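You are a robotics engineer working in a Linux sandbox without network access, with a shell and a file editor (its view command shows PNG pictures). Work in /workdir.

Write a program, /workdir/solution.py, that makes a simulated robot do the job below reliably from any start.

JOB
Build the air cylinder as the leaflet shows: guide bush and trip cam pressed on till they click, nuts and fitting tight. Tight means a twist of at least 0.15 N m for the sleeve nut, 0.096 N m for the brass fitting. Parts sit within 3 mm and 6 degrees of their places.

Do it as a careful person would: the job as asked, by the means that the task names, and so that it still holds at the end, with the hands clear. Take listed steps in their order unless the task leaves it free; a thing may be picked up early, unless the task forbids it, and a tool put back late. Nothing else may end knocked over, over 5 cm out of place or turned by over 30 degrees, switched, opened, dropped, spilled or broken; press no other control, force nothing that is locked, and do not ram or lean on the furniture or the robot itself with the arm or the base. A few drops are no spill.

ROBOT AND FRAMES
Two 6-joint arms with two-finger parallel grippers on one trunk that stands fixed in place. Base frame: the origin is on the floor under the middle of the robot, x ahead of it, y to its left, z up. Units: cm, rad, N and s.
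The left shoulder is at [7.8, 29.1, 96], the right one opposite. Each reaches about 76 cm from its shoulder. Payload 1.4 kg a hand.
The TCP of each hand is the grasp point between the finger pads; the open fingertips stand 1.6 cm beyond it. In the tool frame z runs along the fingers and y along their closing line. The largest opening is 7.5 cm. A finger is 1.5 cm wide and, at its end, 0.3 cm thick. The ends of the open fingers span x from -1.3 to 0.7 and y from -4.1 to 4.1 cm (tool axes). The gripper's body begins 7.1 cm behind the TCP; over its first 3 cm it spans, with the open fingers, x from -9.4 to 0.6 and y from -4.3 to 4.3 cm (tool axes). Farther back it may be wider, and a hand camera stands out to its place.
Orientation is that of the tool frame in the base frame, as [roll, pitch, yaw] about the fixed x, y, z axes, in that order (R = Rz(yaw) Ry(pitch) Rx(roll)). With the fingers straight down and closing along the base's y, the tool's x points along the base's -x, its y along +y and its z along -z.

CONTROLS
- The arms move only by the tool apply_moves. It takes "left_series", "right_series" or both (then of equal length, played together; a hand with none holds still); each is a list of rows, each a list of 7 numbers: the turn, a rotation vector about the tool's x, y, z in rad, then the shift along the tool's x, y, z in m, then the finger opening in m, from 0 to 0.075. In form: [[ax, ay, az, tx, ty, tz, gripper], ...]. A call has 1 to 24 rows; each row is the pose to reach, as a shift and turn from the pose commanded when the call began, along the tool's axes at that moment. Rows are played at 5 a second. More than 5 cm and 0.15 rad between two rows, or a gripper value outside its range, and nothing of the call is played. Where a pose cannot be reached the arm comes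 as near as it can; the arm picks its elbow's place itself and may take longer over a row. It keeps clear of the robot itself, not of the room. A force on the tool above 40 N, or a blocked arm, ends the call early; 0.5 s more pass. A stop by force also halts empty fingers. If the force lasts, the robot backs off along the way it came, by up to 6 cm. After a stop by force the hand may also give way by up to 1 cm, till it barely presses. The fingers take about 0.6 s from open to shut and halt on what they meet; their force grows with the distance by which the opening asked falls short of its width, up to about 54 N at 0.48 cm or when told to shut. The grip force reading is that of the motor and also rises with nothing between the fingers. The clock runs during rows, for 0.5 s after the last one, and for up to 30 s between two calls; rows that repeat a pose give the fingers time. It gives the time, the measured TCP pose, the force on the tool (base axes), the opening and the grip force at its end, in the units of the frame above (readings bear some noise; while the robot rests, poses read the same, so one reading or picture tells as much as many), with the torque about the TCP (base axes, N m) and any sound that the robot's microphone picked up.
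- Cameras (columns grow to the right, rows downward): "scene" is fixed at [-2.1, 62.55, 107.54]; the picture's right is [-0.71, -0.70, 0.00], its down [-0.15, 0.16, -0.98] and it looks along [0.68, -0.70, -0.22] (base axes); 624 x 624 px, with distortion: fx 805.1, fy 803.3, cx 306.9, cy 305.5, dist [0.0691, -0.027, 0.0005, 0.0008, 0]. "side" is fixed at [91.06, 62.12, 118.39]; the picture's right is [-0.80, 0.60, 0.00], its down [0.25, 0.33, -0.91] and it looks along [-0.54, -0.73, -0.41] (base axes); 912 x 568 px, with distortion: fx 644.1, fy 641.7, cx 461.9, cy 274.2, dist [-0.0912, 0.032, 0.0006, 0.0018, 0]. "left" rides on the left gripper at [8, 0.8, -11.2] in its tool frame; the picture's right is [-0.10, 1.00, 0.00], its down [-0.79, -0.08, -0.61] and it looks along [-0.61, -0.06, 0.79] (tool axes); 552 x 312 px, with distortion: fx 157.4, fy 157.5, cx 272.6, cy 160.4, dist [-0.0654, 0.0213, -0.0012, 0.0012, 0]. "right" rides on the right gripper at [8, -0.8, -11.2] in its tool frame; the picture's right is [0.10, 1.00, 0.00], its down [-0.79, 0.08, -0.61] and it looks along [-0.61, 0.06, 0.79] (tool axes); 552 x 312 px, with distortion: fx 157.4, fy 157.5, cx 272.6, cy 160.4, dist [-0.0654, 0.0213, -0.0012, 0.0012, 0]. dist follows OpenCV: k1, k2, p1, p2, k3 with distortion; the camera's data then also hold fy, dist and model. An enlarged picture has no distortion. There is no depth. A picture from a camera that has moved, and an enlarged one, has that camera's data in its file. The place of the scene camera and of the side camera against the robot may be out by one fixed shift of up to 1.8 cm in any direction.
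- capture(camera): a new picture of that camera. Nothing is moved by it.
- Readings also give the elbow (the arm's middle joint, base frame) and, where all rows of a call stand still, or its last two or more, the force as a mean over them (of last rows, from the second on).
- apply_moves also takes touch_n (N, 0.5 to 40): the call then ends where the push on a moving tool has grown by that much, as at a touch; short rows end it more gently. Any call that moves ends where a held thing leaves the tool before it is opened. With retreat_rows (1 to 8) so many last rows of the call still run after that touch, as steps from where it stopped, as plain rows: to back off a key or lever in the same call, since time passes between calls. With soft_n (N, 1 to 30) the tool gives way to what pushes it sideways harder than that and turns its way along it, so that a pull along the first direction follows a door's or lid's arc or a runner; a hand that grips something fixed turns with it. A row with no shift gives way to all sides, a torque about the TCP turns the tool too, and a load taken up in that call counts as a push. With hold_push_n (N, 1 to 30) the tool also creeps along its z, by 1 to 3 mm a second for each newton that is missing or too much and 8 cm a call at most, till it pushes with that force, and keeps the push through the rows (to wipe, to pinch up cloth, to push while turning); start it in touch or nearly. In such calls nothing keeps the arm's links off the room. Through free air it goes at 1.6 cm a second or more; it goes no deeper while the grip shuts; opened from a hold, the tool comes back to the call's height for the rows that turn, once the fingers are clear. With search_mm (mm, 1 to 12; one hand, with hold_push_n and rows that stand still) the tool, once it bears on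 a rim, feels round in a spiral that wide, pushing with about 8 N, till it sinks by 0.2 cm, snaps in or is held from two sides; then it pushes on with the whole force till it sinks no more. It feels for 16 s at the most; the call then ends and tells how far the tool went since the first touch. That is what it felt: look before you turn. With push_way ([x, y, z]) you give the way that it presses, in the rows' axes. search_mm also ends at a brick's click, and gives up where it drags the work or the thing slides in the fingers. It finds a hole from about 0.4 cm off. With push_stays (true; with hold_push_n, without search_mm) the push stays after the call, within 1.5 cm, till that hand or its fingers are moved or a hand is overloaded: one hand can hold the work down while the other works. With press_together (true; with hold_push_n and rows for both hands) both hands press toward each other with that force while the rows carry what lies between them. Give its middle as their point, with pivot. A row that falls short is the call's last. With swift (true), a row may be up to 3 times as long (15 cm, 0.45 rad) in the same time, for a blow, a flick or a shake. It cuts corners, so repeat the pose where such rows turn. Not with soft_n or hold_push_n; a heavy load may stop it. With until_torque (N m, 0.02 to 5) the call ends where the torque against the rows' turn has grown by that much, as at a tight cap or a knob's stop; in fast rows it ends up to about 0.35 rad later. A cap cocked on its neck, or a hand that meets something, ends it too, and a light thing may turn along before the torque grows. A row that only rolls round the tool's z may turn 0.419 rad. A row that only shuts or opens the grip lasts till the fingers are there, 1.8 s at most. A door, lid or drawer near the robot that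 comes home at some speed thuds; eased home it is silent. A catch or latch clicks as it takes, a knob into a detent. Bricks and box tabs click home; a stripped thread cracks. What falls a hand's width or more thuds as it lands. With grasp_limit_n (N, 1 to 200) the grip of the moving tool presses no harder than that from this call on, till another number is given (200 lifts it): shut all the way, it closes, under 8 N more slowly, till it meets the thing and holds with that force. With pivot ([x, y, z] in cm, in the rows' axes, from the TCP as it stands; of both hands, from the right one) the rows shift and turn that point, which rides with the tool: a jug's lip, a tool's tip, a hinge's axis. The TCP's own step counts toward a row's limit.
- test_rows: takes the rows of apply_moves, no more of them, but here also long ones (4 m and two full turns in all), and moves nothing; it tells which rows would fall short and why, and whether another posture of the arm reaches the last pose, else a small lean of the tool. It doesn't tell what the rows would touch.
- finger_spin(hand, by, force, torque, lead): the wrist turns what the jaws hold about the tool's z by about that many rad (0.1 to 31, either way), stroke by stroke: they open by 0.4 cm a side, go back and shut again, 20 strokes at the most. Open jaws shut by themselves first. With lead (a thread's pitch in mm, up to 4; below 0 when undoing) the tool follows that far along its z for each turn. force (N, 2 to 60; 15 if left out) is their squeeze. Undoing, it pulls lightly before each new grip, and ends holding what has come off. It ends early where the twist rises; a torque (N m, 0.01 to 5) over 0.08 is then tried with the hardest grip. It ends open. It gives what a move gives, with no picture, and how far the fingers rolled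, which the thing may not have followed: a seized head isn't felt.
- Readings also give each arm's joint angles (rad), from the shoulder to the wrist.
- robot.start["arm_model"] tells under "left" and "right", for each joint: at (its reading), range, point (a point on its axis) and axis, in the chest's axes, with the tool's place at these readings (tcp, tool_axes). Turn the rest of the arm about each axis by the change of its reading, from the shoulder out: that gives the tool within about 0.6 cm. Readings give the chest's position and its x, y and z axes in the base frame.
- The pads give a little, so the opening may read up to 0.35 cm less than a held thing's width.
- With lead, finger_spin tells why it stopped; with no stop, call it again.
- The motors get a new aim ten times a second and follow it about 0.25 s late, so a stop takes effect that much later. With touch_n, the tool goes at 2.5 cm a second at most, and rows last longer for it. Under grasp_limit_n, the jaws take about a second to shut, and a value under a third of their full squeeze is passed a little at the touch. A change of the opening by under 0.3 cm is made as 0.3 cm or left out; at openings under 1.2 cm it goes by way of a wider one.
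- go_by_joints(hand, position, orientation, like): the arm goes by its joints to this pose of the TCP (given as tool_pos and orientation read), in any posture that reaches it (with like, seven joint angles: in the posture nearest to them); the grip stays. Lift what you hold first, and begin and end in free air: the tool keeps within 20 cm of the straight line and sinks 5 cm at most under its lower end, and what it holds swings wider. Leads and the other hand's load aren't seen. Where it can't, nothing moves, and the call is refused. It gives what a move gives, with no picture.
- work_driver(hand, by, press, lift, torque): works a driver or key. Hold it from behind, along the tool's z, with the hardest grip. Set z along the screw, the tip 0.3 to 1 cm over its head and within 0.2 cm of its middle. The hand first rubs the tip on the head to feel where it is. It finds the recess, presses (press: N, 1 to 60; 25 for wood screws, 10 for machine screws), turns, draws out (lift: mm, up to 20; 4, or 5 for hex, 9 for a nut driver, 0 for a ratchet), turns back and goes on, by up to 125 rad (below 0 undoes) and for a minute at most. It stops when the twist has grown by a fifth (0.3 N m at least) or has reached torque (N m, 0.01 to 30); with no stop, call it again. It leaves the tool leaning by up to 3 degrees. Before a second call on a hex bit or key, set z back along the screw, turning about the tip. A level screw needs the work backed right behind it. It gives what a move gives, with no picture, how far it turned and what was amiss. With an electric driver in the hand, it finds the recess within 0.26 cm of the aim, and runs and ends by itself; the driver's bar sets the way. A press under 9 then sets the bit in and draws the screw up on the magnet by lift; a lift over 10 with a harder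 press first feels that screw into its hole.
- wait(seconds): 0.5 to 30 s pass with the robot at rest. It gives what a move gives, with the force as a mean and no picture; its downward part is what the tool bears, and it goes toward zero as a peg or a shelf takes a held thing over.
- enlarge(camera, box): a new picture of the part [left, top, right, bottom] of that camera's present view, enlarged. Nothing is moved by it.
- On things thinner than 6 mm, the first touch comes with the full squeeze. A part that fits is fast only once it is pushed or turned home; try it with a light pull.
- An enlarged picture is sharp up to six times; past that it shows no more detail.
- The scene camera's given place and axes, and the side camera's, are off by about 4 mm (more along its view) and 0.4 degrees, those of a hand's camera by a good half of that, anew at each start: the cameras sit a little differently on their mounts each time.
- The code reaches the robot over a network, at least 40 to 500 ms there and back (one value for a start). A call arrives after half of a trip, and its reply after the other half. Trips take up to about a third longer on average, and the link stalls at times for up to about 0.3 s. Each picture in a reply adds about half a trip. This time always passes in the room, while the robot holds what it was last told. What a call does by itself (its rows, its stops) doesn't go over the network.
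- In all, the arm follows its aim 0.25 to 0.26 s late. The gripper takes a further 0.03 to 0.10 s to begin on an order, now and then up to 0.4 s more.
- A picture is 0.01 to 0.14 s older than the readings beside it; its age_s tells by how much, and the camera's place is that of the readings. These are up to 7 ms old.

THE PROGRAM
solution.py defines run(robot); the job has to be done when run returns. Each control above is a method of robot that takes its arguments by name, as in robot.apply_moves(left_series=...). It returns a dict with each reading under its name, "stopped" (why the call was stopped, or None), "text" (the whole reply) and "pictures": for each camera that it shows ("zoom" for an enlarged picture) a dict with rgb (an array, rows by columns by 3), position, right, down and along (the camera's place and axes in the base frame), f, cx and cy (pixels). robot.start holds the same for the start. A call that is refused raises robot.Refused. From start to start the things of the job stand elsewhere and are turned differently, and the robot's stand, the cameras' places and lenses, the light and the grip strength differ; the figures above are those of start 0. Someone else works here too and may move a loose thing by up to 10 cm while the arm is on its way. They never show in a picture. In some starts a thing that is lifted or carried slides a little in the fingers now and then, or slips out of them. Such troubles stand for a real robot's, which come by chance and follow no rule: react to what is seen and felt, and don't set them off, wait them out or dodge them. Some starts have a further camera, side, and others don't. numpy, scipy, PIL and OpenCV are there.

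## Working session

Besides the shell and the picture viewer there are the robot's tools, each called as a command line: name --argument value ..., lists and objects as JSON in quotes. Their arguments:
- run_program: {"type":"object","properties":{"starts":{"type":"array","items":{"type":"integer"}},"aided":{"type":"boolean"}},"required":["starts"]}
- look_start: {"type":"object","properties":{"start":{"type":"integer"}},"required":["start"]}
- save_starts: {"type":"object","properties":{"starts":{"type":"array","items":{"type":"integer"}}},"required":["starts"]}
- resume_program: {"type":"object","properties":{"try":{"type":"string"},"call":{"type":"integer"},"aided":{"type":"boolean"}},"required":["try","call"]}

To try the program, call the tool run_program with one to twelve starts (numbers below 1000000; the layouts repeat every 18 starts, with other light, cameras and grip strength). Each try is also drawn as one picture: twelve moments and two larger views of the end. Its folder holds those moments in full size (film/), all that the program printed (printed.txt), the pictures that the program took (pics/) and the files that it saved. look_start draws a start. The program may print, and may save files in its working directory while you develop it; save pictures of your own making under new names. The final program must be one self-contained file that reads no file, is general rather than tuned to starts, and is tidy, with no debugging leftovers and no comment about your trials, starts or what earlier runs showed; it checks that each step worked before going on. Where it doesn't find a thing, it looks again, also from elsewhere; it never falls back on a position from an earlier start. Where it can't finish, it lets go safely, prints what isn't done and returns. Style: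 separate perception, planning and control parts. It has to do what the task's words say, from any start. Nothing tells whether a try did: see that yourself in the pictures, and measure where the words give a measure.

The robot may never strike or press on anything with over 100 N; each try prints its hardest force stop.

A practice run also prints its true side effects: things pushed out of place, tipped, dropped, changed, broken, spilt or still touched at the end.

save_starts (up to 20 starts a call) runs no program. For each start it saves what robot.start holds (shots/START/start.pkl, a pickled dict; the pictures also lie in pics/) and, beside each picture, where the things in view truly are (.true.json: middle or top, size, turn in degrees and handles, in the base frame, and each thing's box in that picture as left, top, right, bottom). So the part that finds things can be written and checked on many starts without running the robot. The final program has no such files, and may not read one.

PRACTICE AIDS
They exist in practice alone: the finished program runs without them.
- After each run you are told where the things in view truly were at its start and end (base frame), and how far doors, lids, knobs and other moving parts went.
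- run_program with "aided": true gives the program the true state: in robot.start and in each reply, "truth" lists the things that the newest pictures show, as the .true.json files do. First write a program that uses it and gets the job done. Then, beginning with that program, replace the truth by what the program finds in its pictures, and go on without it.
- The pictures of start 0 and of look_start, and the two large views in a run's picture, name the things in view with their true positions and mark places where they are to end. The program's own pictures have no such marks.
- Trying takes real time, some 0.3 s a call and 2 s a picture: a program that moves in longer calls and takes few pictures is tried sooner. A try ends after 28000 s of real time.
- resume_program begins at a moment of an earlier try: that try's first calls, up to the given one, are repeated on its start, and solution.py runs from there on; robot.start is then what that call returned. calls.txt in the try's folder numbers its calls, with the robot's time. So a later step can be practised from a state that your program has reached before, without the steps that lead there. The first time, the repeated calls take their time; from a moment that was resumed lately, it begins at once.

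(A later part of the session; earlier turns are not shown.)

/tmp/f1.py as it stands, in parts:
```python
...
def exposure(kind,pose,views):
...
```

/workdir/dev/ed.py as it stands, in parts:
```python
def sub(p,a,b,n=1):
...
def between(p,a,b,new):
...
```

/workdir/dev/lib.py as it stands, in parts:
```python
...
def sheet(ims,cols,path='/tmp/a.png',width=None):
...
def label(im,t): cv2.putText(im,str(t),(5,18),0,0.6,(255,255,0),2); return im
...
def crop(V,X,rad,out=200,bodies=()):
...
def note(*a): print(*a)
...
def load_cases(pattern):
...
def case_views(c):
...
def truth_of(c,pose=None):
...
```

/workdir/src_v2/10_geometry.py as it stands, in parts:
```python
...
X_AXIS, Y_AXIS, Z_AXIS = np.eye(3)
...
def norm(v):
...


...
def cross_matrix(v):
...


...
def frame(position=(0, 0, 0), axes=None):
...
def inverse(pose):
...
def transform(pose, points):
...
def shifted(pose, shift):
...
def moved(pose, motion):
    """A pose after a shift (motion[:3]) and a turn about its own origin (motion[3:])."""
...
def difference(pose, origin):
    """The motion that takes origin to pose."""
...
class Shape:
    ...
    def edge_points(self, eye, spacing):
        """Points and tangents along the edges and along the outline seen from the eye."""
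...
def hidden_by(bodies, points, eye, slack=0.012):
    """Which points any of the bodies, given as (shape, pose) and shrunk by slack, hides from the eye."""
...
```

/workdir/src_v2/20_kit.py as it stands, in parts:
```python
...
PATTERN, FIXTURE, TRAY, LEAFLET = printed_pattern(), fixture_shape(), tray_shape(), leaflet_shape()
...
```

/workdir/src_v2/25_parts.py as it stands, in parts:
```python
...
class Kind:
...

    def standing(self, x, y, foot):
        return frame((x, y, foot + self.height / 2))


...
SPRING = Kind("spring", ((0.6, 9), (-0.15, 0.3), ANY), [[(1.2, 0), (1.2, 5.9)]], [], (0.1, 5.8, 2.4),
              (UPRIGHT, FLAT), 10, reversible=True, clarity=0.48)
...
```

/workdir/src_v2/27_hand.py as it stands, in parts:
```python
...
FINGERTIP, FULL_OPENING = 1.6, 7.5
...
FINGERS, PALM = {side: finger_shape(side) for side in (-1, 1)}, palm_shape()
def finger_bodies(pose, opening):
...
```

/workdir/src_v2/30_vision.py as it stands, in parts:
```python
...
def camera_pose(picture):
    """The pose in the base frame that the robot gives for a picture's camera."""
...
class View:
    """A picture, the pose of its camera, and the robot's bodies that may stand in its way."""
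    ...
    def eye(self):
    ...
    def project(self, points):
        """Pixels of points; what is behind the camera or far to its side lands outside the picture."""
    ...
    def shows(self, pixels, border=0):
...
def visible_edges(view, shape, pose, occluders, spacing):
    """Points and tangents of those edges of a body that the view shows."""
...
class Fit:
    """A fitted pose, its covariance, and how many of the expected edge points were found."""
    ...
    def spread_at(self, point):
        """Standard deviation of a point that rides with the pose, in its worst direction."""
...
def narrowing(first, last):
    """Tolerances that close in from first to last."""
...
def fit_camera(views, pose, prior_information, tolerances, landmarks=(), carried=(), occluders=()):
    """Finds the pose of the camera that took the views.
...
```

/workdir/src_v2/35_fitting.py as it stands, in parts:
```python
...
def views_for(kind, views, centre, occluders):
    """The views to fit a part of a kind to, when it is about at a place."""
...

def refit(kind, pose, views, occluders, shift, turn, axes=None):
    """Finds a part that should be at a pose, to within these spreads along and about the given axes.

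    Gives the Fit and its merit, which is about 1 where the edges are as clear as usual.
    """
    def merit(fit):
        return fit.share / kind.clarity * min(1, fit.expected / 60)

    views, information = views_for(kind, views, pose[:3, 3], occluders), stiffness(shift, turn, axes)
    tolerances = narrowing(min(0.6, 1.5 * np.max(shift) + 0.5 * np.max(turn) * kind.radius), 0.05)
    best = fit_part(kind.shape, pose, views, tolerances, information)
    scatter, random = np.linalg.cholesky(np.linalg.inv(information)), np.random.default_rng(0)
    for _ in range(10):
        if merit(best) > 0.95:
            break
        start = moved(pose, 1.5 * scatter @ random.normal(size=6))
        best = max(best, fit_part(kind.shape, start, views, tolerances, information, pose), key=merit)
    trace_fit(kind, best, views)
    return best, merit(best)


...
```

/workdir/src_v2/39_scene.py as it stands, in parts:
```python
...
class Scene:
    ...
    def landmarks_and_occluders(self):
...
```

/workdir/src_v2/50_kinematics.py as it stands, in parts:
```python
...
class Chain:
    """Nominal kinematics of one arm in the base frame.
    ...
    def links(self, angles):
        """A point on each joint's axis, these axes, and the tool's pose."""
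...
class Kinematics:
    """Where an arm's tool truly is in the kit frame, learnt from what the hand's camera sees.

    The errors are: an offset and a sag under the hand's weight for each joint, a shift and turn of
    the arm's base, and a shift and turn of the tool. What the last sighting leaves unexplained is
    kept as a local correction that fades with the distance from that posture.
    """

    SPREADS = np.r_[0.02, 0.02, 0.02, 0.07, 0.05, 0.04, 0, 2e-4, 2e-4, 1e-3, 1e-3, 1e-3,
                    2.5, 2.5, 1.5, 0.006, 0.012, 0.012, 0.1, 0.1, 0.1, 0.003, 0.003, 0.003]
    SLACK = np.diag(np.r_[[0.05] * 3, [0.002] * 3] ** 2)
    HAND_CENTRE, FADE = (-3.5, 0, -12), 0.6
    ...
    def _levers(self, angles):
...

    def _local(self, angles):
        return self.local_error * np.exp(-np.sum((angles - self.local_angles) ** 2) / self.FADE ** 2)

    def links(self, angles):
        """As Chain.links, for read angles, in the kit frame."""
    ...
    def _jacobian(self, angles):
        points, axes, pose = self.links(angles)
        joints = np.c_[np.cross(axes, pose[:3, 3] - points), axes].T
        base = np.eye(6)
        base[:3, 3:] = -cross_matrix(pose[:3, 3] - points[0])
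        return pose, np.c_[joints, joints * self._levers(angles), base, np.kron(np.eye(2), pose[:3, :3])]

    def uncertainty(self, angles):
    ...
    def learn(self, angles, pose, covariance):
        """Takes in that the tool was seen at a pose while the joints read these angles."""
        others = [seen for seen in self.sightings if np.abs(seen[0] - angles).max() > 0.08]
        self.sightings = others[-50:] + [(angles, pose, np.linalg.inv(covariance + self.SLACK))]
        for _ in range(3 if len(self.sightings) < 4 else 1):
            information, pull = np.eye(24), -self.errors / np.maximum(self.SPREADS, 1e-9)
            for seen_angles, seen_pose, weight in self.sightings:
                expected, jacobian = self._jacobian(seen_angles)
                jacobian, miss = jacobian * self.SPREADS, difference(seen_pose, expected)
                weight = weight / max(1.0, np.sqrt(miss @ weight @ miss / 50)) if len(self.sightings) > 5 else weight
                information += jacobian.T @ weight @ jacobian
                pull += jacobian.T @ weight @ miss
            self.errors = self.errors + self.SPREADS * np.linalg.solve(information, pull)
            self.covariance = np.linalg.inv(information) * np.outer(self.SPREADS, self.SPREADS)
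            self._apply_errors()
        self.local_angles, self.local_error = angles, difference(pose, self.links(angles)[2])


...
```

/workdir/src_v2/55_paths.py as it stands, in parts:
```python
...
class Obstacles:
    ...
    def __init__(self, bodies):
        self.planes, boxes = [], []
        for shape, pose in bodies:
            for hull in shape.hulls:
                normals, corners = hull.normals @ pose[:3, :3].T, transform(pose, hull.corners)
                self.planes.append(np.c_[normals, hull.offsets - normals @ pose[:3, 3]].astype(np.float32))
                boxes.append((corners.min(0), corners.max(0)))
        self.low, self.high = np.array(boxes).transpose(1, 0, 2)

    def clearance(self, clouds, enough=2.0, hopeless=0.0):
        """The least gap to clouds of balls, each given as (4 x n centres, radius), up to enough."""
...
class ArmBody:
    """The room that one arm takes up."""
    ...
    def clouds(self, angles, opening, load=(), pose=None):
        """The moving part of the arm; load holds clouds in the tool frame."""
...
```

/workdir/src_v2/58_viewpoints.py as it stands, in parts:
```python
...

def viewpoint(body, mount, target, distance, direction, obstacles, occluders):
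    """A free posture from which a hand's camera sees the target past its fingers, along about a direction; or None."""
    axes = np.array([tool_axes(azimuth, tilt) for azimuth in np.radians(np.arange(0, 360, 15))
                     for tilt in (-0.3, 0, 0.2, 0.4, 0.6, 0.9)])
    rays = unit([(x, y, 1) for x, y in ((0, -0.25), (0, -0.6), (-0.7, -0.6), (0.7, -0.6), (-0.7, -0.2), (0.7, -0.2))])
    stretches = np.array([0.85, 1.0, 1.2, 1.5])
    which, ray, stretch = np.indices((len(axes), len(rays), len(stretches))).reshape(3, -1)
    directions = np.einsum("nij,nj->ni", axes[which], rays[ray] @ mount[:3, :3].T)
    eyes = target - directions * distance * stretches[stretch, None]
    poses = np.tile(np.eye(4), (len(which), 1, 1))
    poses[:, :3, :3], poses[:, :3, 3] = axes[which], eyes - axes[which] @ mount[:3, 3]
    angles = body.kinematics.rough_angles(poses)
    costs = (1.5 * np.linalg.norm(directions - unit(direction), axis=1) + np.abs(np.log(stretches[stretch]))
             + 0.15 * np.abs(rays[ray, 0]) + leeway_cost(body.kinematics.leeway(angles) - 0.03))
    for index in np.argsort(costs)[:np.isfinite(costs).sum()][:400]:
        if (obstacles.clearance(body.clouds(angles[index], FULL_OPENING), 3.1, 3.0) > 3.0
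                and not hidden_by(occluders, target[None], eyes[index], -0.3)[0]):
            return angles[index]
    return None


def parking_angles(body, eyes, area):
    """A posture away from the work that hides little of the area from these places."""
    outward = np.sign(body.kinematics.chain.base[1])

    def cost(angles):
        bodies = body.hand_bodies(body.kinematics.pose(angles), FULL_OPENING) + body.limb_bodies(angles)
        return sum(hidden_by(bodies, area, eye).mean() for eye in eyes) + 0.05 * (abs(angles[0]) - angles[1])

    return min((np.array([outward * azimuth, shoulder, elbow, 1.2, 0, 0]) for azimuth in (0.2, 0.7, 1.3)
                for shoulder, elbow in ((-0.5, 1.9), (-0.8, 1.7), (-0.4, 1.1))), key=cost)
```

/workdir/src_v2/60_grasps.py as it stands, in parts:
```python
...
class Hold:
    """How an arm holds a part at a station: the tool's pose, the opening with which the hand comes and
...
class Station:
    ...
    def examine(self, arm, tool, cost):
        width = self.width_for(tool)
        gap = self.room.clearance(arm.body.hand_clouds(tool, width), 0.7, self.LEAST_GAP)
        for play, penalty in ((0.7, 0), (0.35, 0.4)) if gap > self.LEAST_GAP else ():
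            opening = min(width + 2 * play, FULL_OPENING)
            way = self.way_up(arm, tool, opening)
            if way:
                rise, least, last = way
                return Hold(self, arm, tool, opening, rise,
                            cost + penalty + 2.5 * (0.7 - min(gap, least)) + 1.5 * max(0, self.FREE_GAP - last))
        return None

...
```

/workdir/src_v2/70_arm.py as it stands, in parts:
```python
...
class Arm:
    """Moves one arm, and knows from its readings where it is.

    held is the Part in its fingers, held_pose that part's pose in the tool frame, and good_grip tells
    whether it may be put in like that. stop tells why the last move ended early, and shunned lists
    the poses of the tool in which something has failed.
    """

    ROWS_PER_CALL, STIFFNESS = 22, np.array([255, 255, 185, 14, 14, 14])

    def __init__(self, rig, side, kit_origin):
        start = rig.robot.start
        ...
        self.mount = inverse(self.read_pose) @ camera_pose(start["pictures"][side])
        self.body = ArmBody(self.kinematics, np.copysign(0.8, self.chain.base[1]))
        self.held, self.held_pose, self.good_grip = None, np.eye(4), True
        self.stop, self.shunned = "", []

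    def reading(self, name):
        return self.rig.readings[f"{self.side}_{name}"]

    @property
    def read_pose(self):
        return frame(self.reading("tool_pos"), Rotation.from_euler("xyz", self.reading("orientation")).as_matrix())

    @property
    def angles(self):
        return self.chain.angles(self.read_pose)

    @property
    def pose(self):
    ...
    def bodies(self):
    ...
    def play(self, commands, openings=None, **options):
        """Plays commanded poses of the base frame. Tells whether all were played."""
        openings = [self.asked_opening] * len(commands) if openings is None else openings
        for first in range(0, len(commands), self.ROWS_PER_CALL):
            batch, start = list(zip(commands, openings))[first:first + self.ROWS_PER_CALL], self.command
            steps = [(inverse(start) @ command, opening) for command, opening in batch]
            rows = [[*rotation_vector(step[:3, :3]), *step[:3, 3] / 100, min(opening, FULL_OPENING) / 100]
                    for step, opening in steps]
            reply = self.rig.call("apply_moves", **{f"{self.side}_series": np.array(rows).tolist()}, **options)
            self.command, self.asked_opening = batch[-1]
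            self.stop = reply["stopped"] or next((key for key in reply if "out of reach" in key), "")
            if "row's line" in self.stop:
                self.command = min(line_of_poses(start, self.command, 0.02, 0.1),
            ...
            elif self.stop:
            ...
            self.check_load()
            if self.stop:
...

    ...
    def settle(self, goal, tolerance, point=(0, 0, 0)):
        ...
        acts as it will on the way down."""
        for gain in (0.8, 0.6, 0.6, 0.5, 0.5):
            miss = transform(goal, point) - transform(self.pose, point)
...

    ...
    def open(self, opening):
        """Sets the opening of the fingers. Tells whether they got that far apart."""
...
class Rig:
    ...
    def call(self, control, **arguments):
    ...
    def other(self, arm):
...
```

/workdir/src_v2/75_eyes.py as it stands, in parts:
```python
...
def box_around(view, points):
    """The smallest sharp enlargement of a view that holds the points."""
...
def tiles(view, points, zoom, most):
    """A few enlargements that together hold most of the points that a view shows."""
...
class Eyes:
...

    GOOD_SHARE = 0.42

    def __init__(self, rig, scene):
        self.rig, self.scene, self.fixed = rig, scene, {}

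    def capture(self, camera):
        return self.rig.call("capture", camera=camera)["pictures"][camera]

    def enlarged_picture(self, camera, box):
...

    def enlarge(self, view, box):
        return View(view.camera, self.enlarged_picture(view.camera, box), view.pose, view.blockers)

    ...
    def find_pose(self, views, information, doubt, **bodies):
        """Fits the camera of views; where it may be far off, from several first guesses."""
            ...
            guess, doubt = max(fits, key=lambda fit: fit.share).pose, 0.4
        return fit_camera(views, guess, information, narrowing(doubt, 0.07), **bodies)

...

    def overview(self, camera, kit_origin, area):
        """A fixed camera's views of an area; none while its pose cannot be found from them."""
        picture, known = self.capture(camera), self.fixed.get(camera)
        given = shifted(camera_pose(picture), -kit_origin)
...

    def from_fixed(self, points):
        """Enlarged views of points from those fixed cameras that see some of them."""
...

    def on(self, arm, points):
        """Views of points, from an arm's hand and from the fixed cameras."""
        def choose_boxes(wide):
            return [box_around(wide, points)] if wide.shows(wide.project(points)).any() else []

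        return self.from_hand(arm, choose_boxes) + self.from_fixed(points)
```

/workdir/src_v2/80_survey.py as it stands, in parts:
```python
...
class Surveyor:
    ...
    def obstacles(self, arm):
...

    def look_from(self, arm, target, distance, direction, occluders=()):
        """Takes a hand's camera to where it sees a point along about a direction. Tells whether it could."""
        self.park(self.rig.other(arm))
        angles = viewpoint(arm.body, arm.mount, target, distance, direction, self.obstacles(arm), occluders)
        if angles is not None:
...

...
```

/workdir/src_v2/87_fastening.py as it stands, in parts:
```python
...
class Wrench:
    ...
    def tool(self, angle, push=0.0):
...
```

```bash
cd /workdir && cat src/62_turning.py && cat > /tmp/edit1.py <<'E'
exec(open('/workdir/dev/ed.py').read())
# --- kinematics
between('src/50_kinematics.py','    The errors are: an offset','    def _local(self','''    Each joint has four errors: an offset, a sag under the hand's weight, a play that this weight takes
    up, and a fault of scale. Then come a shift and turn of the arm's base, and of the tool. What the last
    sighting leaves unexplained is kept as a local correction that fades with the distance from that posture.
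    """

    SPREADS = np.r_[0.02, 0.02, 0.02, 0.07, 0.05, 0.04, 0, 2e-4, 2e-4, 1e-3, 1e-3, 1e-3, 0, 0, 0, 0.005, 0.005, 0.005,
                    [0.01] * 6, 2.5, 2.5, 1.5, 0.006, 0.012, 0.012, 0.1, 0.1, 0.1, 0.003, 0.003, 0.003]
    SLACK = np.diag(np.r_[[0.05] * 3, [0.002] * 3] ** 2)
    HAND_CENTRE, USUAL_ANGLES, FADE = (-3.5, 0, -12), (0, 0.5, 1.3, 1.0, 0, 0), 0.6

    def __init__(self, chain, kit_origin):
        self.chain, self.kit_origin = chain, kit_origin
        self.errors, self.covariance = np.zeros_like(self.SPREADS), np.diag(self.SPREADS ** 2)
        self.sightings = []
        self.local_angles, self.local_error = np.zeros(6), np.zeros(6)
        self._apply_errors()

    def _apply_errors(self):
        base = self.chain.base
        self.base = moved(frame(base - self.kit_origin), self.errors[24:30]) @ frame(-base)
        self.tool = moved(np.eye(4), self.errors[30:])

    def _factors(self, angles):
        """What the joints' errors are multiplied by in a posture."""
        points, axes, pose = self.chain.links(angles)
        arms = transform(pose, self.HAND_CENTRE) - points
        levers = axes[:, 1] * arms[:, 0] - axes[:, 0] * arms[:, 1]
        return np.concatenate([np.ones(6), levers, np.tanh(levers), angles - self.USUAL_ANGLES])

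    def _bias(self, angles):
        return (self.errors[:24] * self._factors(angles)).reshape(4, 6).sum(0)

''')
sub('src/50_kinematics.py','np.c_[joints, joints * self._levers(angles), base,','np.c_[np.tile(joints, 4) * self._factors(angles), base,')
sub('src/50_kinematics.py','information, pull = np.eye(24), ','information, pull = np.eye(len(self.errors)), ')
# --- arm
between('src/70_arm.py','    held is the Part in its fingers','    @property\n    def pose(self)','''    read_pose is the tool's pose in the base frame as last read, and angles are those of its links. held
    is the Part in its fingers, held_pose that part's pose in the tool frame, and good_grip tells whether
    it may be put in like that. stop tells why the last move ended early, and shunned lists the poses of
    the tool in which something has failed.
    """

    ROWS_PER_CALL, BACKLASH, STIFFNESS = 22, 0.0018, np.array([255, 255, 185, 14, 14, 14])

    def __init__(self, rig, side, kit_origin):
        start = rig.robot.start
        self.rig, self.side = rig, side
        self.chain = Chain(start["arm_model"][side], np.array(start["chest position"], float))
        self.kinematics, self.angles = Kinematics(self.chain, kit_origin), np.zeros(6)
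        self.take_readings()
        self.command, self.asked_opening, self.trim = self.read_pose, self.opening, np.zeros(6)
        self.mount = self.given_mount = inverse(self.read_pose) @ camera_pose(start["pictures"][side])
        self.body = ArmBody(self.kinematics, np.copysign(0.8, self.chain.base[1]))
        self.held, self.held_pose, self.good_grip = None, np.eye(4), True
        self.stop, self.shunned = "", []

    def reading(self, name):
        return self.rig.readings[f"{self.side}_{name}"]

    def follow(self, pose):
        """Notes that the motors have gone to a pose of the tool. The first link trails its motor by some backlash."""
        angles = self.chain.angles(pose)
        angles[0] += np.clip(self.angles[0] - angles[0], -self.BACKLASH, self.BACKLASH)
        self.read_pose, self.angles = pose, angles

    def take_readings(self):
        self.follow(frame(self.reading("tool_pos"), Rotation.from_euler("xyz", self.reading("orientation")).as_matrix()))

''')
sub('src/70_arm.py','''            reply = self.rig.call("apply_moves", **{f"{self.side}_series": np.array(rows).tolist()}, **options)
''','''            reply = self.rig.call("apply_moves", **{f"{self.side}_series": np.array(rows).tolist()}, **options)
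''')
E
echo
```

```text
# =============================================================================================
# Planning: pressing and screwing
# =============================================================================================

def pressing_hold(place, arms, bodies):
    """The most upright hold whose fingertips stand just over a part that rests in its place, or None."""
    leans, top = np.radians(np.arange(-40, 66, 5)), Z_AXIS * (place.kind.height / 2 + 0.3)
    _, back, front, _, _ = FINGER_SECTIONS[0]
    grips = np.array([frame(top, tool_axes(0, lean)) @ frame((-np.interp(lean, (-0.05, 0.05), (back, front)), 0, -FINGERTIP))
                      for lean in leans])
    holds = cheapest_holds([Station(place.kind, place.rest, arms, Obstacles(bodies), grips)], 4 * np.abs(leans))[1]
    return holds and holds[0]


def longest_run(flags):
    """The indices of the longest run of true flags round a circle."""
    order = (np.arange(len(flags)) + np.argmin(flags)) % len(flags)
    return max((list(run) for flag, run in itertools.groupby(order, key=flags.__getitem__) if flag), key=len, default=[])


class Stroke:
    """A way to screw a part on: the hold to come and go by, the opening between the grips, and the
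    angles about the part's axis, from the hold, at which the tool starts and ends."""

    PLAY, GAP = 0.45, 0.2

    def __init__(self, hold, start, end):
        self.hold, self.start, self.end = hold, start, end
        self.opening = hold.width + 2 * self.PLAY


def best_stroke(place, height, arms, bodies):
    """The longest stroke with a firm grip on a part that stands up to a height above its place, or None."""
    kind, room, (grips, grip_costs) = place.kind, Obstacles(bodies), grips_of(place.kind)
    grips, grip_costs = grips[grip_costs < 0.45], grip_costs[grip_costs < 0.45]
    seat = Station(kind, place.pose, arms, room, grips, least_rise=height - 0.5)
    entry = Station(kind, shifted(place.pose, Z_AXIS * height), arms, room, grips[:1])
    opening, step, reached = kind.width + 2 * Stroke.PLAY, kind.spins[1], np.isfinite(seat.guesses)
    weights = np.array([1 / (1 + grip_costs + 0.5 * dislike(arm, seat.tools).max(1)) for arm in arms])

    def widened(hold, angle, way):
        for _ in range(3):
            tool = turned(hold.tool, rotation(Z_AXIS * (angle + way * step / 4)), place.pose[:3, 3])
            if all(is_free(hold.arm, shifted(tool, -Z_AXIS * sink), opening, room, Stroke.GAP) for sink in (0, height)):
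                angle += way * step / 4
        return angle

    best, best_worth, hopes = None, 0.0, reached.sum(2) * weights
    for choice in zip(*np.unravel_index(np.argsort(-hopes, axis=None), hopes.shape)):
        if hopes[choice] <= best_worth * 1.05:
            break
        arm, tools = arms[choice[0]], seat.tools[choice[1]]
        run = longest_run([flag and is_free(arm, tool, opening, room, Stroke.GAP)
                           for flag, tool in zip(reached[choice], tools)])
        if len(run) > 1 and len(run) * weights[choice] > best_worth:
            for index in np.argsort(np.abs(np.arange(len(run)) - len(run) / 2)):
                hold = entry.examine(arm, shifted(tools[run[index]], Z_AXIS * height), 0)
                if hold:
                    best, best_worth = (hold, (len(run) - 1 - index) * step, -index * step), len(run) * weights[choice]
                    break
    return best and Stroke(best[0], widened(best[0], best[1], 1), widened(best[0], best[2], -1))
```

```bash
cd /workdir && cat >> /tmp/edit1.py <<'E'
sub('src/70_arm.py','''            self.command, self.asked_opening = batch[-1]
''','''            for self.command, self.asked_opening in batch:
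                self.follow(self.command)
            self.take_readings()
''')
sub('src/70_arm.py','for gain in (0.8, 0.6, 0.6, 0.5, 0.5):','for gain in (0.9, 0.65, 0.5, 0.4, 0.4):')
# --- eyes
between('src/75_eyes.py','    def capture(self, camera):','    def enlarge(self, view','''    def picture(self, camera, box=None):
        """A picture of a camera, or of a box in its view. A hand's picture also tells where the arm has crept to."""
        if box is None:
            picture = self.rig.call("capture", camera=camera)["pictures"][camera]
        else:
            picture = self.rig.call("enlarge", camera=camera, box=[int(round(edge)) for edge in box])["pictures"]["zoom"]
        for arm in self.rig.arms:
            if arm.side == camera:
                arm.follow(camera_pose(picture) @ inverse(arm.given_mount))
        return picture

''')
sub('src/75_eyes.py','self.enlarged_picture(','self.picture(',0)
sub('src/75_eyes.py','self.capture(camera), self.fixed','self.picture(camera), self.fixed')
between('src/75_eyes.py','        return fit_camera(views, guess, information, narrowing(doubt, 0.07), **bodies)','    def overview','''        fit = fit_camera(views, guess, information, narrowing(max(doubt, 0.3), 0.07), **bodies)
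        if fit.share < 0.55:
            loose = fit_camera(views, guess, information / 9, narrowing(max(2 * doubt, 0.7), 0.07), **bodies)
            fit = loose if loose.share > fit.share + 0.05 else fit
        return fit

    def steady_views(self, arm, choose_boxes, blockers):
        """A hand camera's whole picture and the enlargements that choose_boxes(view) asks for, all from one place."""
        for _ in range(2):
            picture, first_pose = self.picture(arm.side), arm.pose
            wide = View(arm.side, picture, first_pose @ arm.mount, blockers)
            views = [wide] + [self.enlarge(wide, box) for box in choose_boxes(wide)]
            if norm((arm.pose - first_pose)[:3, 3]) < 0.004 * norm(wide.eye - Z_AXIS * 8) or len(views) > 3:
                break
        return views

    def from_hand(self, arm, choose_boxes):
        """Views of a hand's camera, as steady_views gives them. The arm's kinematics learn from them."""
        own = finger_bodies(np.eye(4), arm.opening) + [(PALM, np.eye(4))]
        load = [(arm.held.kind.shape, arm.held_pose)] if arm.held else []
        others = self.rig.other(arm).bodies()
        views = self.steady_views(arm, choose_boxes, others + [(shape, arm.pose @ place) for shape, place in own])

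        angles, camera = arm.angles, arm.pose @ arm.mount
        lever = np.eye(6)
        lever[:3, 3:] = -cross_matrix(camera[:3, 3] - arm.pose[:3, 3])
        covariance = lever @ arm.kinematics.uncertainty(angles) @ lever.T
        doubt = 2.5 * Fit(camera, covariance, 0, 0).spread_at(camera[:3, 3] * [1, 1, 0] + 10 * camera[:3, 2] * [1, 1, 0])
        views[0].pose, views[0].blockers = camera, others
        fit = self.find_pose(views, np.linalg.inv(covariance), doubt, **self.scene.landmarks_and_occluders(),
                             carried=[(shape, inverse(arm.mount) @ place) for shape, place in own + load])
        note("hand", arm.side, "doubt %.2f share %.2f found %d" % (doubt, fit.share, fit.found), difference(fit.pose, camera))
        if fit.share > self.GOOD_SHARE and fit.found > 40:
            back = np.linalg.inv(lever)
            arm.kinematics.learn(angles, fit.pose @ inverse(arm.mount), back @ fit.covariance @ back.T)
        tool = arm.pose
        for view in views:
            view.pose, view.blockers = tool @ arm.mount, others + [(shape, tool @ place) for shape, place in own]
        return views

''')
sub('src/75_eyes.py','norm((arm.pose - first_pose)[:3, 3]) < 0.004 * norm(wide.eye - Z_AXIS * 8) or len(views) > 3','norm((arm.pose - first_pose)[:3, 3]) < 0.06 or len(views) > 3')
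between('src/75_eyes.py','    def on(self, arm, points):',None,'''    def on(self, arm, points):
        """Views of points, from an arm's hand and from the fixed cameras. High over the mat, the hand's camera
        also takes a closer look at the fixture, to be sure of its own place."""
        def choose_boxes(wide):
            boxes = [box_around(wide, points)] if wide.shows(wide.project(points)).any() else []
            return boxes + tiles(wide, self.LANDMARKS, 3, int(points[:, 2].mean() > 8))

        return self.from_hand(arm, choose_boxes) + self.from_fixed(points)
''')
sub('src/75_eyes.py','''    GOOD_SHARE = 0.42
''','''    GOOD_SHARE = 0.42
    LANDMARKS = np.vstack([shape.edge_points(Z_AXIS * 50, 2.0)[0] for shape in (PATTERN, FIXTURE)])
''')
# --- viewpoints
sub('src/55_paths.py','self.planes, boxes = [], []','self.bodies, self.planes, boxes = bodies, [], []')
sub('src/58_viewpoints.py','''def viewpoint(body, mount, target, distance, direction, obstacles, occluders):
    """A free posture from which a hand's camera sees the target past its fingers, along about a direction; or None."""''',
'''def viewpoint(body, mount, points, distance, direction, obstacles, occluders):
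    """A free posture from which a hand's camera sees most points past its fingers, along about a direction; or None."""''')
sub('src/58_viewpoints.py','eyes = target - directions','eyes = points.mean(0) - directions')
between('src/58_viewpoints.py','    for index in np.argsort(costs)','\n\ndef parking_angles','''    least, best = np.inf, None
    for index in np.argsort(costs)[:600]:
        if costs[index] >= least:
            break
        hidden = hidden_by(occluders, points, eyes[index]).mean()
        if (hidden < 0.5 and costs[index] + 3 * hidden < least
                and obstacles.clearance(body.clouds(angles[index], FULL_OPENING), 3.1, 3.0) > 3.0):
            least, best = costs[index] + 3 * hidden, angles[index]
    return best
''')
sub('src/80_survey.py','''    def look_from(self, arm, target, distance, direction, occluders=()):
        """Takes a hand's camera to where it sees a point along about a direction. Tells whether it could."""''',
'''    def look_from(self, arm, points, distance, direction, occluders=()):
        """Takes a hand's camera to where it sees points along about a direction. Tells whether it could."""''')
sub('src/80_survey.py','viewpoint(arm.body, arm.mount, target, distance,','viewpoint(arm.body, arm.mount, np.atleast_2d(points), distance,')
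sub('src/25_parts.py','''    def standing(self''','''    def crown(self, pose):
        """Points round the top of a part that is at a pose."""
        corners = transform(pose, self.corners)
        return corners[corners[:, 2] > corners[:, 2].max() - 0.35]

    def standing(self''')
sub('src/60_grasps.py','''                return Hold(self, arm, tool, opening, rise,
                            cost + penalty + 2.5 * (0.7 - min(gap, least)) + 1.5 * max(0, self.FREE_GAP - last))''',
'''                eye = (shifted(tool, Z_AXIS * rise) @ arm.mount)[:3, 3]
                cost += 1.5 * hidden_by(self.room.bodies, self.kind.crown(self.pose), eye).mean()
                return Hold(self, arm, tool, opening, rise,
                            cost + penalty + 2.5 * (0.7 - min(gap, least)) + 1.5 * max(0, self.FREE_GAP - last))''')
# --- fitting
sub('src/35_fitting.py','''def refit(kind,''','''def exposure(shape, pose, views):
    """How many cm of a body's edges the best of some views shows."""
    return max((0.1 * len(visible_edges(view, shape, pose, [], 0.1)[0]) for view in views), default=0.0)


def refit(kind,''')
E
python3 /tmp/edit1.py && cat > /tmp/f2.py <<'E'
exec(open('/workdir/dev/lib.py').read())
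C=[c for c in load_cases('fresh_*') if np.max(c['shift'])<0.5 and c['who'] in ('held','lying')]
print(collections.Counter((c['who'],c['kind'].name) for c in C))
def one(c):
    vs=case_views(c); kind=c['kind']; t=truth_of(c); A=c.get('axes')
    f,m=refit(kind,c['pose'],vs,c['occluders'],c['shift'],c['turn'],A)
    V=views_for(kind,vs,c['pose'][:3,3],c['occluders'])
    return (c['who'],kind.name,c['run'][9:],c['n'],round(m,2),round(exposure(kind.shape,f.pose,V),1),int(f.expected),round(norm(f.pose[:3,3]-t[0]),2),round(norm(c['pose'][:3,3]-t[0]),2))
import multiprocessing as mp
with mp.Pool(2) as p: R=p.map(one,C)
pickle.dump(R,open('/tmp/f2.pkl','wb'))
for key in sorted({r[:2] for r in R}):
    rs=sorted((r for r in R if r[:2]==key),key=lambda r:r[5]); print(key,' '.join('%.0f/m%.1f/e%.2f'%(r[5],r[4],r[7]) for r in rs[:28]))
E
export OMP_NUM_THREADS=1 OPENBLAS_NUM_THREADS=1; time python3 /tmp/f2.py
```

```text
Counter({('lying', 'front cap'): 37, ('lying', 'washer'): 28, ('lying', 'guide bush'): 23, ('held', 'front cap'): 21, ('held', 'buffer ring'): 17, ('lying', 'buffer ring'): 16, ('lying', 'spring'): 14, ('held', 'barrel'): 13, ('held', 'piston'): 13, ('held', 'spring'): 11, ('lying', 'barrel'): 10, ('lying', 'piston'): 8, ('held', 'guide bush'): 8, ('held', 'washer'): 8})
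('held', 'barrel') 34/m1.1/e0.06 35/m1.2/e0.06 35/m0.8/e0.51 37/m1.2/e0.06 37/m1.2/e0.03 37/m1.1/e0.05 37/m1.0/e0.04 37/m1.1/e0.04 38/m1.1/e0.05 45/m1.0/e0.04 45/m1.0/e0.04 46/m1.2/e0.09 46/m1.2/e0.08
('held', 'buffer ring') 19/m1.0/e0.04 20/m1.0/e0.07 20/m1.1/e0.05 20/m1.1/e0.05 21/m0.9/e0.04 21/m0.8/e0.04 21/m0.9/e0.06 22/m1.1/e0.02 22/m1.1/e0.03 26/m1.1/e0.03 26/m1.0/e0.06 26/m1.1/e0.06 27/m1.1/e0.03 27/m1.2/e0.06 28/m0.8/e0.08 28/m1.1/e0.05 28/m0.8/e0.20
('held', 'front cap') 43/m0.7/e0.08 49/m0.7/e0.08 49/m0.7/e0.05 49/m0.6/e0.07 49/m0.7/e0.07 49/m0.7/e0.14 50/m0.6/e0.07 50/m0.7/e0.13 52/m0.6/e0.05 58/m0.8/e0.05 58/m0.7/e0.05 60/m0.7/e0.05 61/m0.7/e0.06 68/m0.7/e0.05 69/m0.8/e0.06 70/m0.7/e0.08 71/m0.7/e0.04 71/m0.8/e0.11 71/m0.8/e0.06 71/m0.8/e0.06 71/m0.8/e0.07
('held', 'guide bush') 8/m1.0/e0.03 10/m0.9/e0.06 10/m0.9/e0.06 17/m1.0/e0.12 18/m0.8/e0.08 18/m1.0/e0.03 18/m0.6/e0.28 19/m0.4/e0.88
('held', 'piston') 5/m1.3/e0.05 7/m1.0/e0.06 10/m1.0/e0.24 10/m1.0/e0.04 10/m1.1/e0.20 55/m0.8/e0.12 56/m0.8/e0.13 58/m0.9/e0.11 58/m0.9/e0.16 59/m0.8/e0.07 60/m0.9/e0.17 61/m0.8/e0.12 61/m0.9/e0.07
('held', 'spring') 3/m1.0/e0.01 4/m1.0/e0.13 5/m1.2/e0.06 6/m0.9/e0.11 18/m0.5/e0.32 19/m0.5/e0.06 19/m0.7/e0.12 19/m0.8/e0.49 19/m0.7/e0.46 20/m0.5/e0.07 21/m0.7/e0.32
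('held', 'washer') 0/m0.3/e1.03 3/m0.5/e0.13 6/m0.7/e0.05 7/m0.9/e0.09 8/m0.9/e0.05 8/m0.8/e0.35 9/m0.8/e0.18 9/m0.7/e1.00
('lying', 'barrel') 38/m1.1/e0.05 39/m1.1/e0.05 39/m1.0/e0.04 40/m1.1/e0.05 48/m0.6/e0.30 50/m0.9/e0.01 50/m0.9/e0.05 50/m0.9/e0.02 50/m1.0/e0.04 50/m0.8/e0.24
('lying', 'buffer ring') 18/m1.2/e0.04 18/m1.1/e0.01 19/m1.1/e0.03 19/m1.1/e0.03 29/m1.3/e0.05 30/m1.2/e0.07 30/m1.2/e0.03 31/m1.2/e0.06 31/m1.2/e0.02 31/m1.2/e0.03 31/m1.1/e0.01 32/m1.1/e0.03 32/m1.2/e0.01 32/m0.8/e0.01 32/m1.1/e0.01 33/m1.0/e0.03
('lying', 'front cap') 68/m0.2/e5.82 68/m0.8/e0.03 68/m0.8/e0.08 68/m0.8/e0.08 69/m0.7/e0.07 69/m0.8/e0.05 69/m0.8/e0.05 69/m0.7/e0.04 70/m0.8/e0.03 70/m0.8/e0.03 70/m0.8/e0.03 70/m0.2/e5.11 71/m0.8/e0.01 71/m0.8/e0.02 71/m0.8/e0.02 71/m0.8/e0.02 71/m0.7/e0.02 72/m0.8/e0.02 72/m0.7/e0.02 72/m0.7/e0.02 72/m0.8/e0.03 72/m0.8/e0.02 72/m0.8/e0.03 72/m0.8/e0.03 76/m0.2/e5.11 76/m0.3/e4.98 76/m0.2/e5.25 76/m0.8/e0.02
('lying', 'guide bush') 8/m0.5/e14.72 9/m0.3/e14.85 9/m1.1/e0.09 9/m1.2/e0.09 10/m1.2/e0.08 14/m1.0/e0.07 14/m0.9/e0.07 14/m0.9/e0.09 14/m1.0/e0.11 14/m0.9/e0.04 14/m0.9/e0.04 20/m0.3/e2.68 21/m0.9/e0.03 21/m0.8/e0.03 21/m0.8/e0.04 21/m0.9/e0.04 22/m0.3/e16.76 23/m0.2/e17.72 25/m0.3/e0.30 25/m0.3/e0.04 25/m0.3/e0.19 27/m0.3/e18.35 27/m0.4/e16.81
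('lying', 'piston') 14/m1.2/e0.07 16/m1.1/e0.32 16/m0.9/e0.09 16/m1.1/e0.10 67/m0.7/e0.12 67/m0.9/e0.11 67/m0.8/e0.10 68/m0.8/e0.14
('lying', 'spring') 0/m1.4/e0.22 0/m1.4/e0.24 0/m0.8/e0.62 5/m0.8/e0.51 6/m1.0/e0.32 22/m0.3/e10.45 23/m0.8/e0.44 23/m0.6/e0.26 24/m0.6/e0.18 24/m0.8/e0.25 24/m0.8/e0.20 24/m0.8/e0.21 24/m0.6/e0.09 24/m0.7/e0.26
('lying', 'washer') 0/m0.3/e1.47 0/m0.6/e0.78 0/m1.2/e0.45 0/m0.6/e1.28 2/m0.3/e0.74 7/m0.2/e1.36 8/m0.5/e1.17 8/m0.5/e14.97 9/m0.6/e1.40 9/m0.5/e14.14 9/m1.0/e0.02 9/m0.5/e1.12 9/m0.5/e1.38 9/m1.0/e0.02 9/m0.9/e0.01 10/m0.4/e16.51 10/m0.4/e14.63 10/m0.4/e14.66 10/m1.0/e0.02 10/m0.4/e14.22 10/m0.4/e15.05 10/m0.5/e14.47 10/m0.5/e17.00 10/m0.5/e16.99 10/m0.5/e17.03 11/m0.4/e15.12 11/m0.3/e2.83 11/m0.4/e4.64
real	3m38.282s
user	6m19.081s
sys	0m3.979s
```

```bash
cd /workdir && cat > /tmp/f3.py <<'E'
exec(open('/workdir/dev/lib.py').read())
C=[c for c in load_cases('fresh_*') if np.max(c['shift'])<0.5 and c['who'] in ('held','lying') and c['kind'] is SPRING]
ims=[]
for c in C:
    vs=case_views(c); kind=c['kind']; t=truth_of(c); A=c.get('axes')
    f,m=refit(kind,c['pose'],vs,c['occluders'],c['shift'],c['turn'],A)
    V=views_for(kind,vs,c['pose'][:3,3],c['occluders'])
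    print(c['who'],c['run'][9:],c['n'],'m %.2f'%m,'true',t[0].round(2),t[1],'prior err',(c['pose'][:3,3]-t[0]).round(2),'err',(f.pose[:3,3]-t[0]).round(2),'axis',f.pose[:3,2].round(2))
    if c['who']=='held' and t[0][2]>15 and len(ims)<12:
        for v in (V+V)[:2]:
            im=crop(v,f.pose[:3,3],3.8,330,[(kind.shape,f.pose)]); ims.append(label(im,'%s %d %s'%(c['run'][9:],c['n'],v.camera)))
sheet(ims,4)
E
export OMP_NUM_THREADS=1 OPENBLAS_NUM_THREADS=1; time python3 /tmp/f3.py
```

```text
lying 0 186 m 0.75 true [9.7 1.8 3. ] 0 prior err [-0.03 -0.   -0.02] err [-0.05 -0.1  -0.12] axis [0.02 0.06 1.  ]
held 0 196 m 0.65 true [-0.1  0.4 20.6] 4 prior err [ 0.09 -0.25 -0.11] err [-0.01  0.    0.05] axis [ 0.02 -0.05  1.  ]
held 0 203 m 0.43 true [ 0.  -0.2 10.1] 1 prior err [-0.09  0.13  0.1 ] err [-0.01  0.04 -0.27] axis [ 0.01 -0.02  1.  ]
lying 0 209 m 1.06 true [ 0.1 -0.1  8.6] 0 prior err [-0.1   0.1  -0.05] err [ 0.03  0.05 -0.14] axis [-0.04 -0.2   0.98]
lying 11 192 m 0.87 true [-17.6  19.8   3. ] 0 prior err [-0.   -0.01 -0.06] err [ 0.    0.03 -0.03] axis [-0.01 -0.01 -1.  ]
held 11 200 m 0.93 true [-0.3  0.  21.3] 1 prior err [-0.01  0.07 -0.09] err [ 0.    0.07 -0.04] axis [0.01 0.04 1.  ]
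held 11 207 m 0.56 true [ 0.1 -0.1 10.2] 2 prior err [0.03 0.02 0.04] err [0.04 0.04 0.09] axis [0.11 0.18 0.98]
lying 11 213 m 0.91 true [ 0.  -0.1  8.6] 0 prior err [ 0.    0.1  -0.05] err [ 0.03  0.06 -0.22] axis [ 0.01 -0.02  1.  ]
lying 12 204 m 0.68 true [-19.3   1.6   3. ] 0 prior err [-0.01  0.03 -0.03] err [ 0.01 -0.07 -0.12] axis [-0.02  0.05  1.  ]
held 12 212 m 0.72 true [ 0.1  0.1 21.4] 3 prior err [ 0.01  0.04 -0.21] err [-0.   -0.03  0.03] axis [-0.05 -0.04  1.  ]
held 12 223 m 0.70 true [ 0.2  0.2 10.2] 1 prior err [ 0.01 -0.12  0.11] err [ 0.03 -0.16 -0.19] axis [-0.01  0.04  1.  ]
lying 12 229 m 0.62 true [0.2 0.1 9.1] 0 prior err [-0.2  -0.1  -0.55] err [-0.01  0.01 -0.17] axis [ 0.01 -0.01  1.  ]
lying 12 229 m 0.39 true [0.2 0.1 9.1] 0 prior err [-0.2  -0.1   0.91] err [-0.62 -0.61  0.74] axis [0.03 0.03 1.  ]
lying 12 229 m 0.00 true [0.2 0.1 9.1] 0 prior err [-0.2  -0.1  10.45] err [-0.2  -0.1  10.45] axis [0. 0. 1.]
lying 2 210 m 0.78 true [ 8.9 17.7  3. ] 0 prior err [-0.01 -0.01  0.01] err [-0.04 -0.01 -0.05] axis [ 0.08 -0.05 -1.  ]
lying 2 215 m 0.60 true [ 8.9 17.7  3. ] 0 prior err [-0.04 -0.   -0.05] err [ 0.03 -0.04 -0.1 ] axis [ 0.08 -0.08 -0.99]
held 2 223 m 0.58 true [ 0.1  0.2 22.2] 3 prior err [-0.21  0.05  0.1 ] err [ 0.17 -0.26  0.03] axis [ 0.09 -0.16  0.98]
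held 2 227 m 0.57 true [ 0.1  0.2 22.2] 3 prior err [-0.21  0.05  0.1 ] err [-0.29  0.43  0.18] axis [-0.16  0.19  0.97]
held 2 233 m 1.05 true [-16.  -22.7   5.6] 3 prior err [-0.13  0.14  0.08] err [-0.02 -0.06  0.1 ] axis [-0.05  0.01  1.  ]
lying 2 241 m 1.08 true [-16.2 -22.3   3. ] 0 prior err [ 0.13 -0.1  -0.  ] err [ 0.05 -0.13 -0.05] axis [-0.01  0.02  1.  ]
lying 2 248 m 0.96 true [-16.2 -22.3   3. ] 0 prior err [ 0.05 -0.13 -0.05] err [ 0.02 -0.03 -0.06] axis [-0.04  0.1   0.99]
lying 2 253 m 0.99 true [-16.2 -22.3   3. ] 0 prior err [ 0.02 -0.02 -0.06] err [ 0.03 -0.05 -0.07] axis [-0.04  0.11  0.99]
held 2 262 m 0.71 true [-0.1 -0.1 22.7] 6 prior err [-0.04  0.01 -0.22] err [-0.07 -0.01  0.04] axis [-0.09 -0.08  0.99]
held 2 271 m 0.53 true [ 0.1  0.2 10.8] 1 prior err [-0.06 -0.06  0.16] err [ 0.03  0.01 -0.03] axis [-0.01 -0.02  1.  ]
lying 2 277 m 0.94 true [0.1 0.2 9.1] 0 prior err [-0.1  -0.2  -0.55] err [ 0.19 -0.27 -0.25] axis [-0.08  0.08  0.99]
real	0m21.241s
user	0m20.667s
sys	0m0.528s
```

View /tmp/a.png

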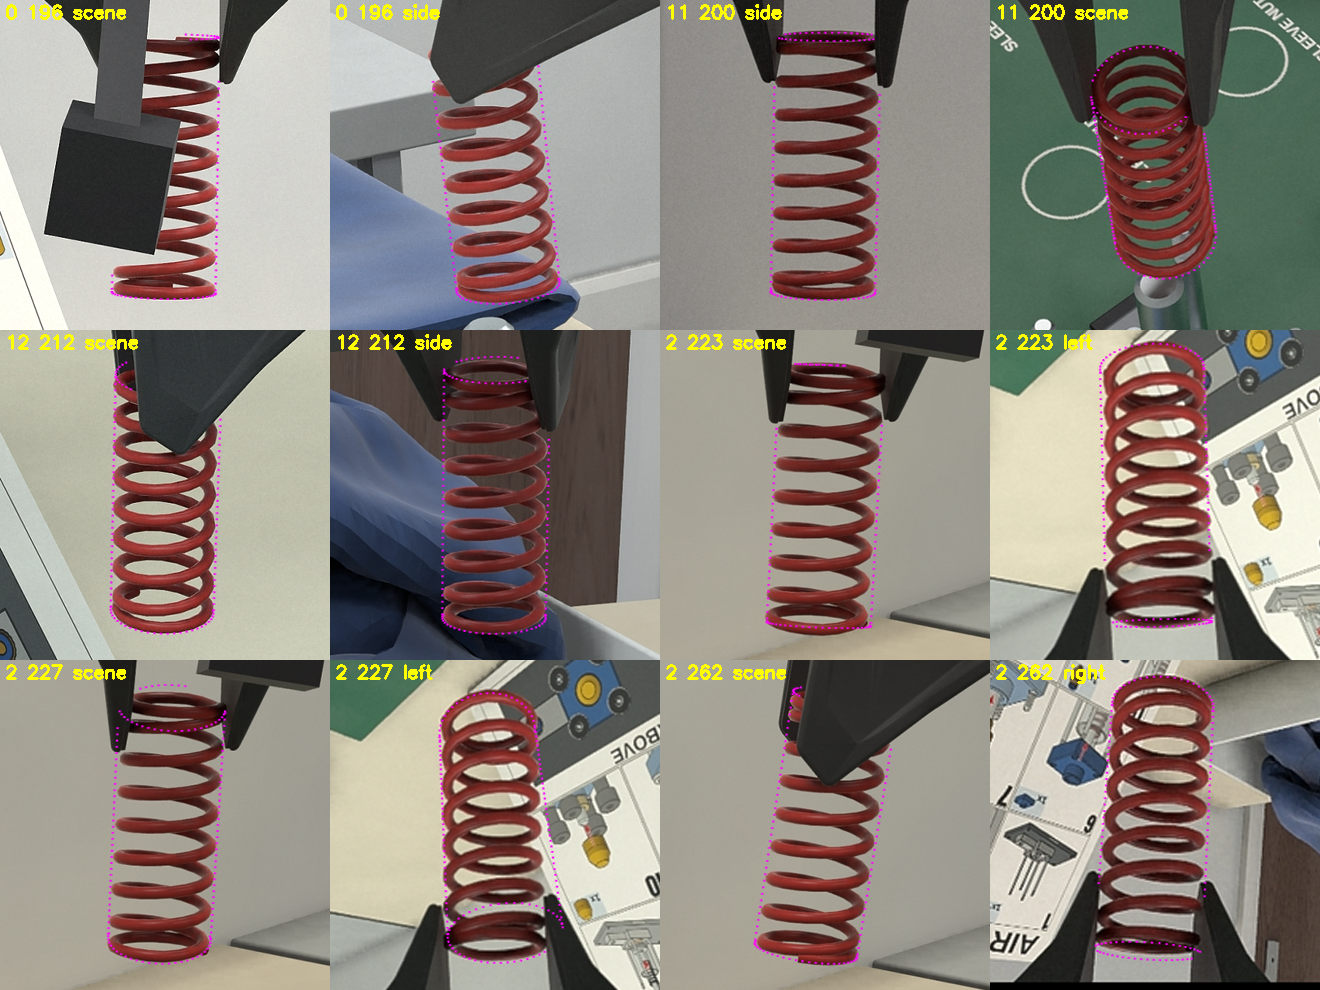

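```bash
cd /workdir && cat > /tmp/f4.py <<'E'
exec(open('/workdir/dev/lib.py').read())
C=[c for c in load_cases('fresh_*') if np.max(c['shift'])<0.5 and c['who'] in ('held','lying') and c['kind'] is SPRING]
want={('2',223),('2',227),('2',262),('2',277),('12',229),('0',209),('11',213),('12',223)}
ims=[]
for c in C:
    key=(c['run'][9:],c['n'])
    if key not in want: continue
    want.discard(key)
    vs=case_views(c); kind=c['kind']; t=truth_of(c)
    V=views_for(kind,vs,c['pose'][:3,3],c['occluders'])
    for v in (V+V)[:2]:
        w=copy.copy(v); edge=cv2.Canny(v.tone.astype(np.uint8),40,80)>0; w.rgb=v.rgb.copy(); w.rgb[edge]=(0,255,255)
        X=t[0]+([0,0,2.3] if t[0][2]<12 else 0)
        im=crop(w,X,3.8 if t[0][2]>12 else 2.6,330,[(kind.shape,frame(t[0]))]); ims.append(label(im,'%s %d %s'%(c['run'][9:],c['n'],v.camera)))
sheet(ims,4)
E
export OMP_NUM_THREADS=1 OPENBLAS_NUM_THREADS=1; time python3 /tmp/f4.py
```

```text
real	0m3.260s
user	0m2.876s
sys	0m0.445s
```

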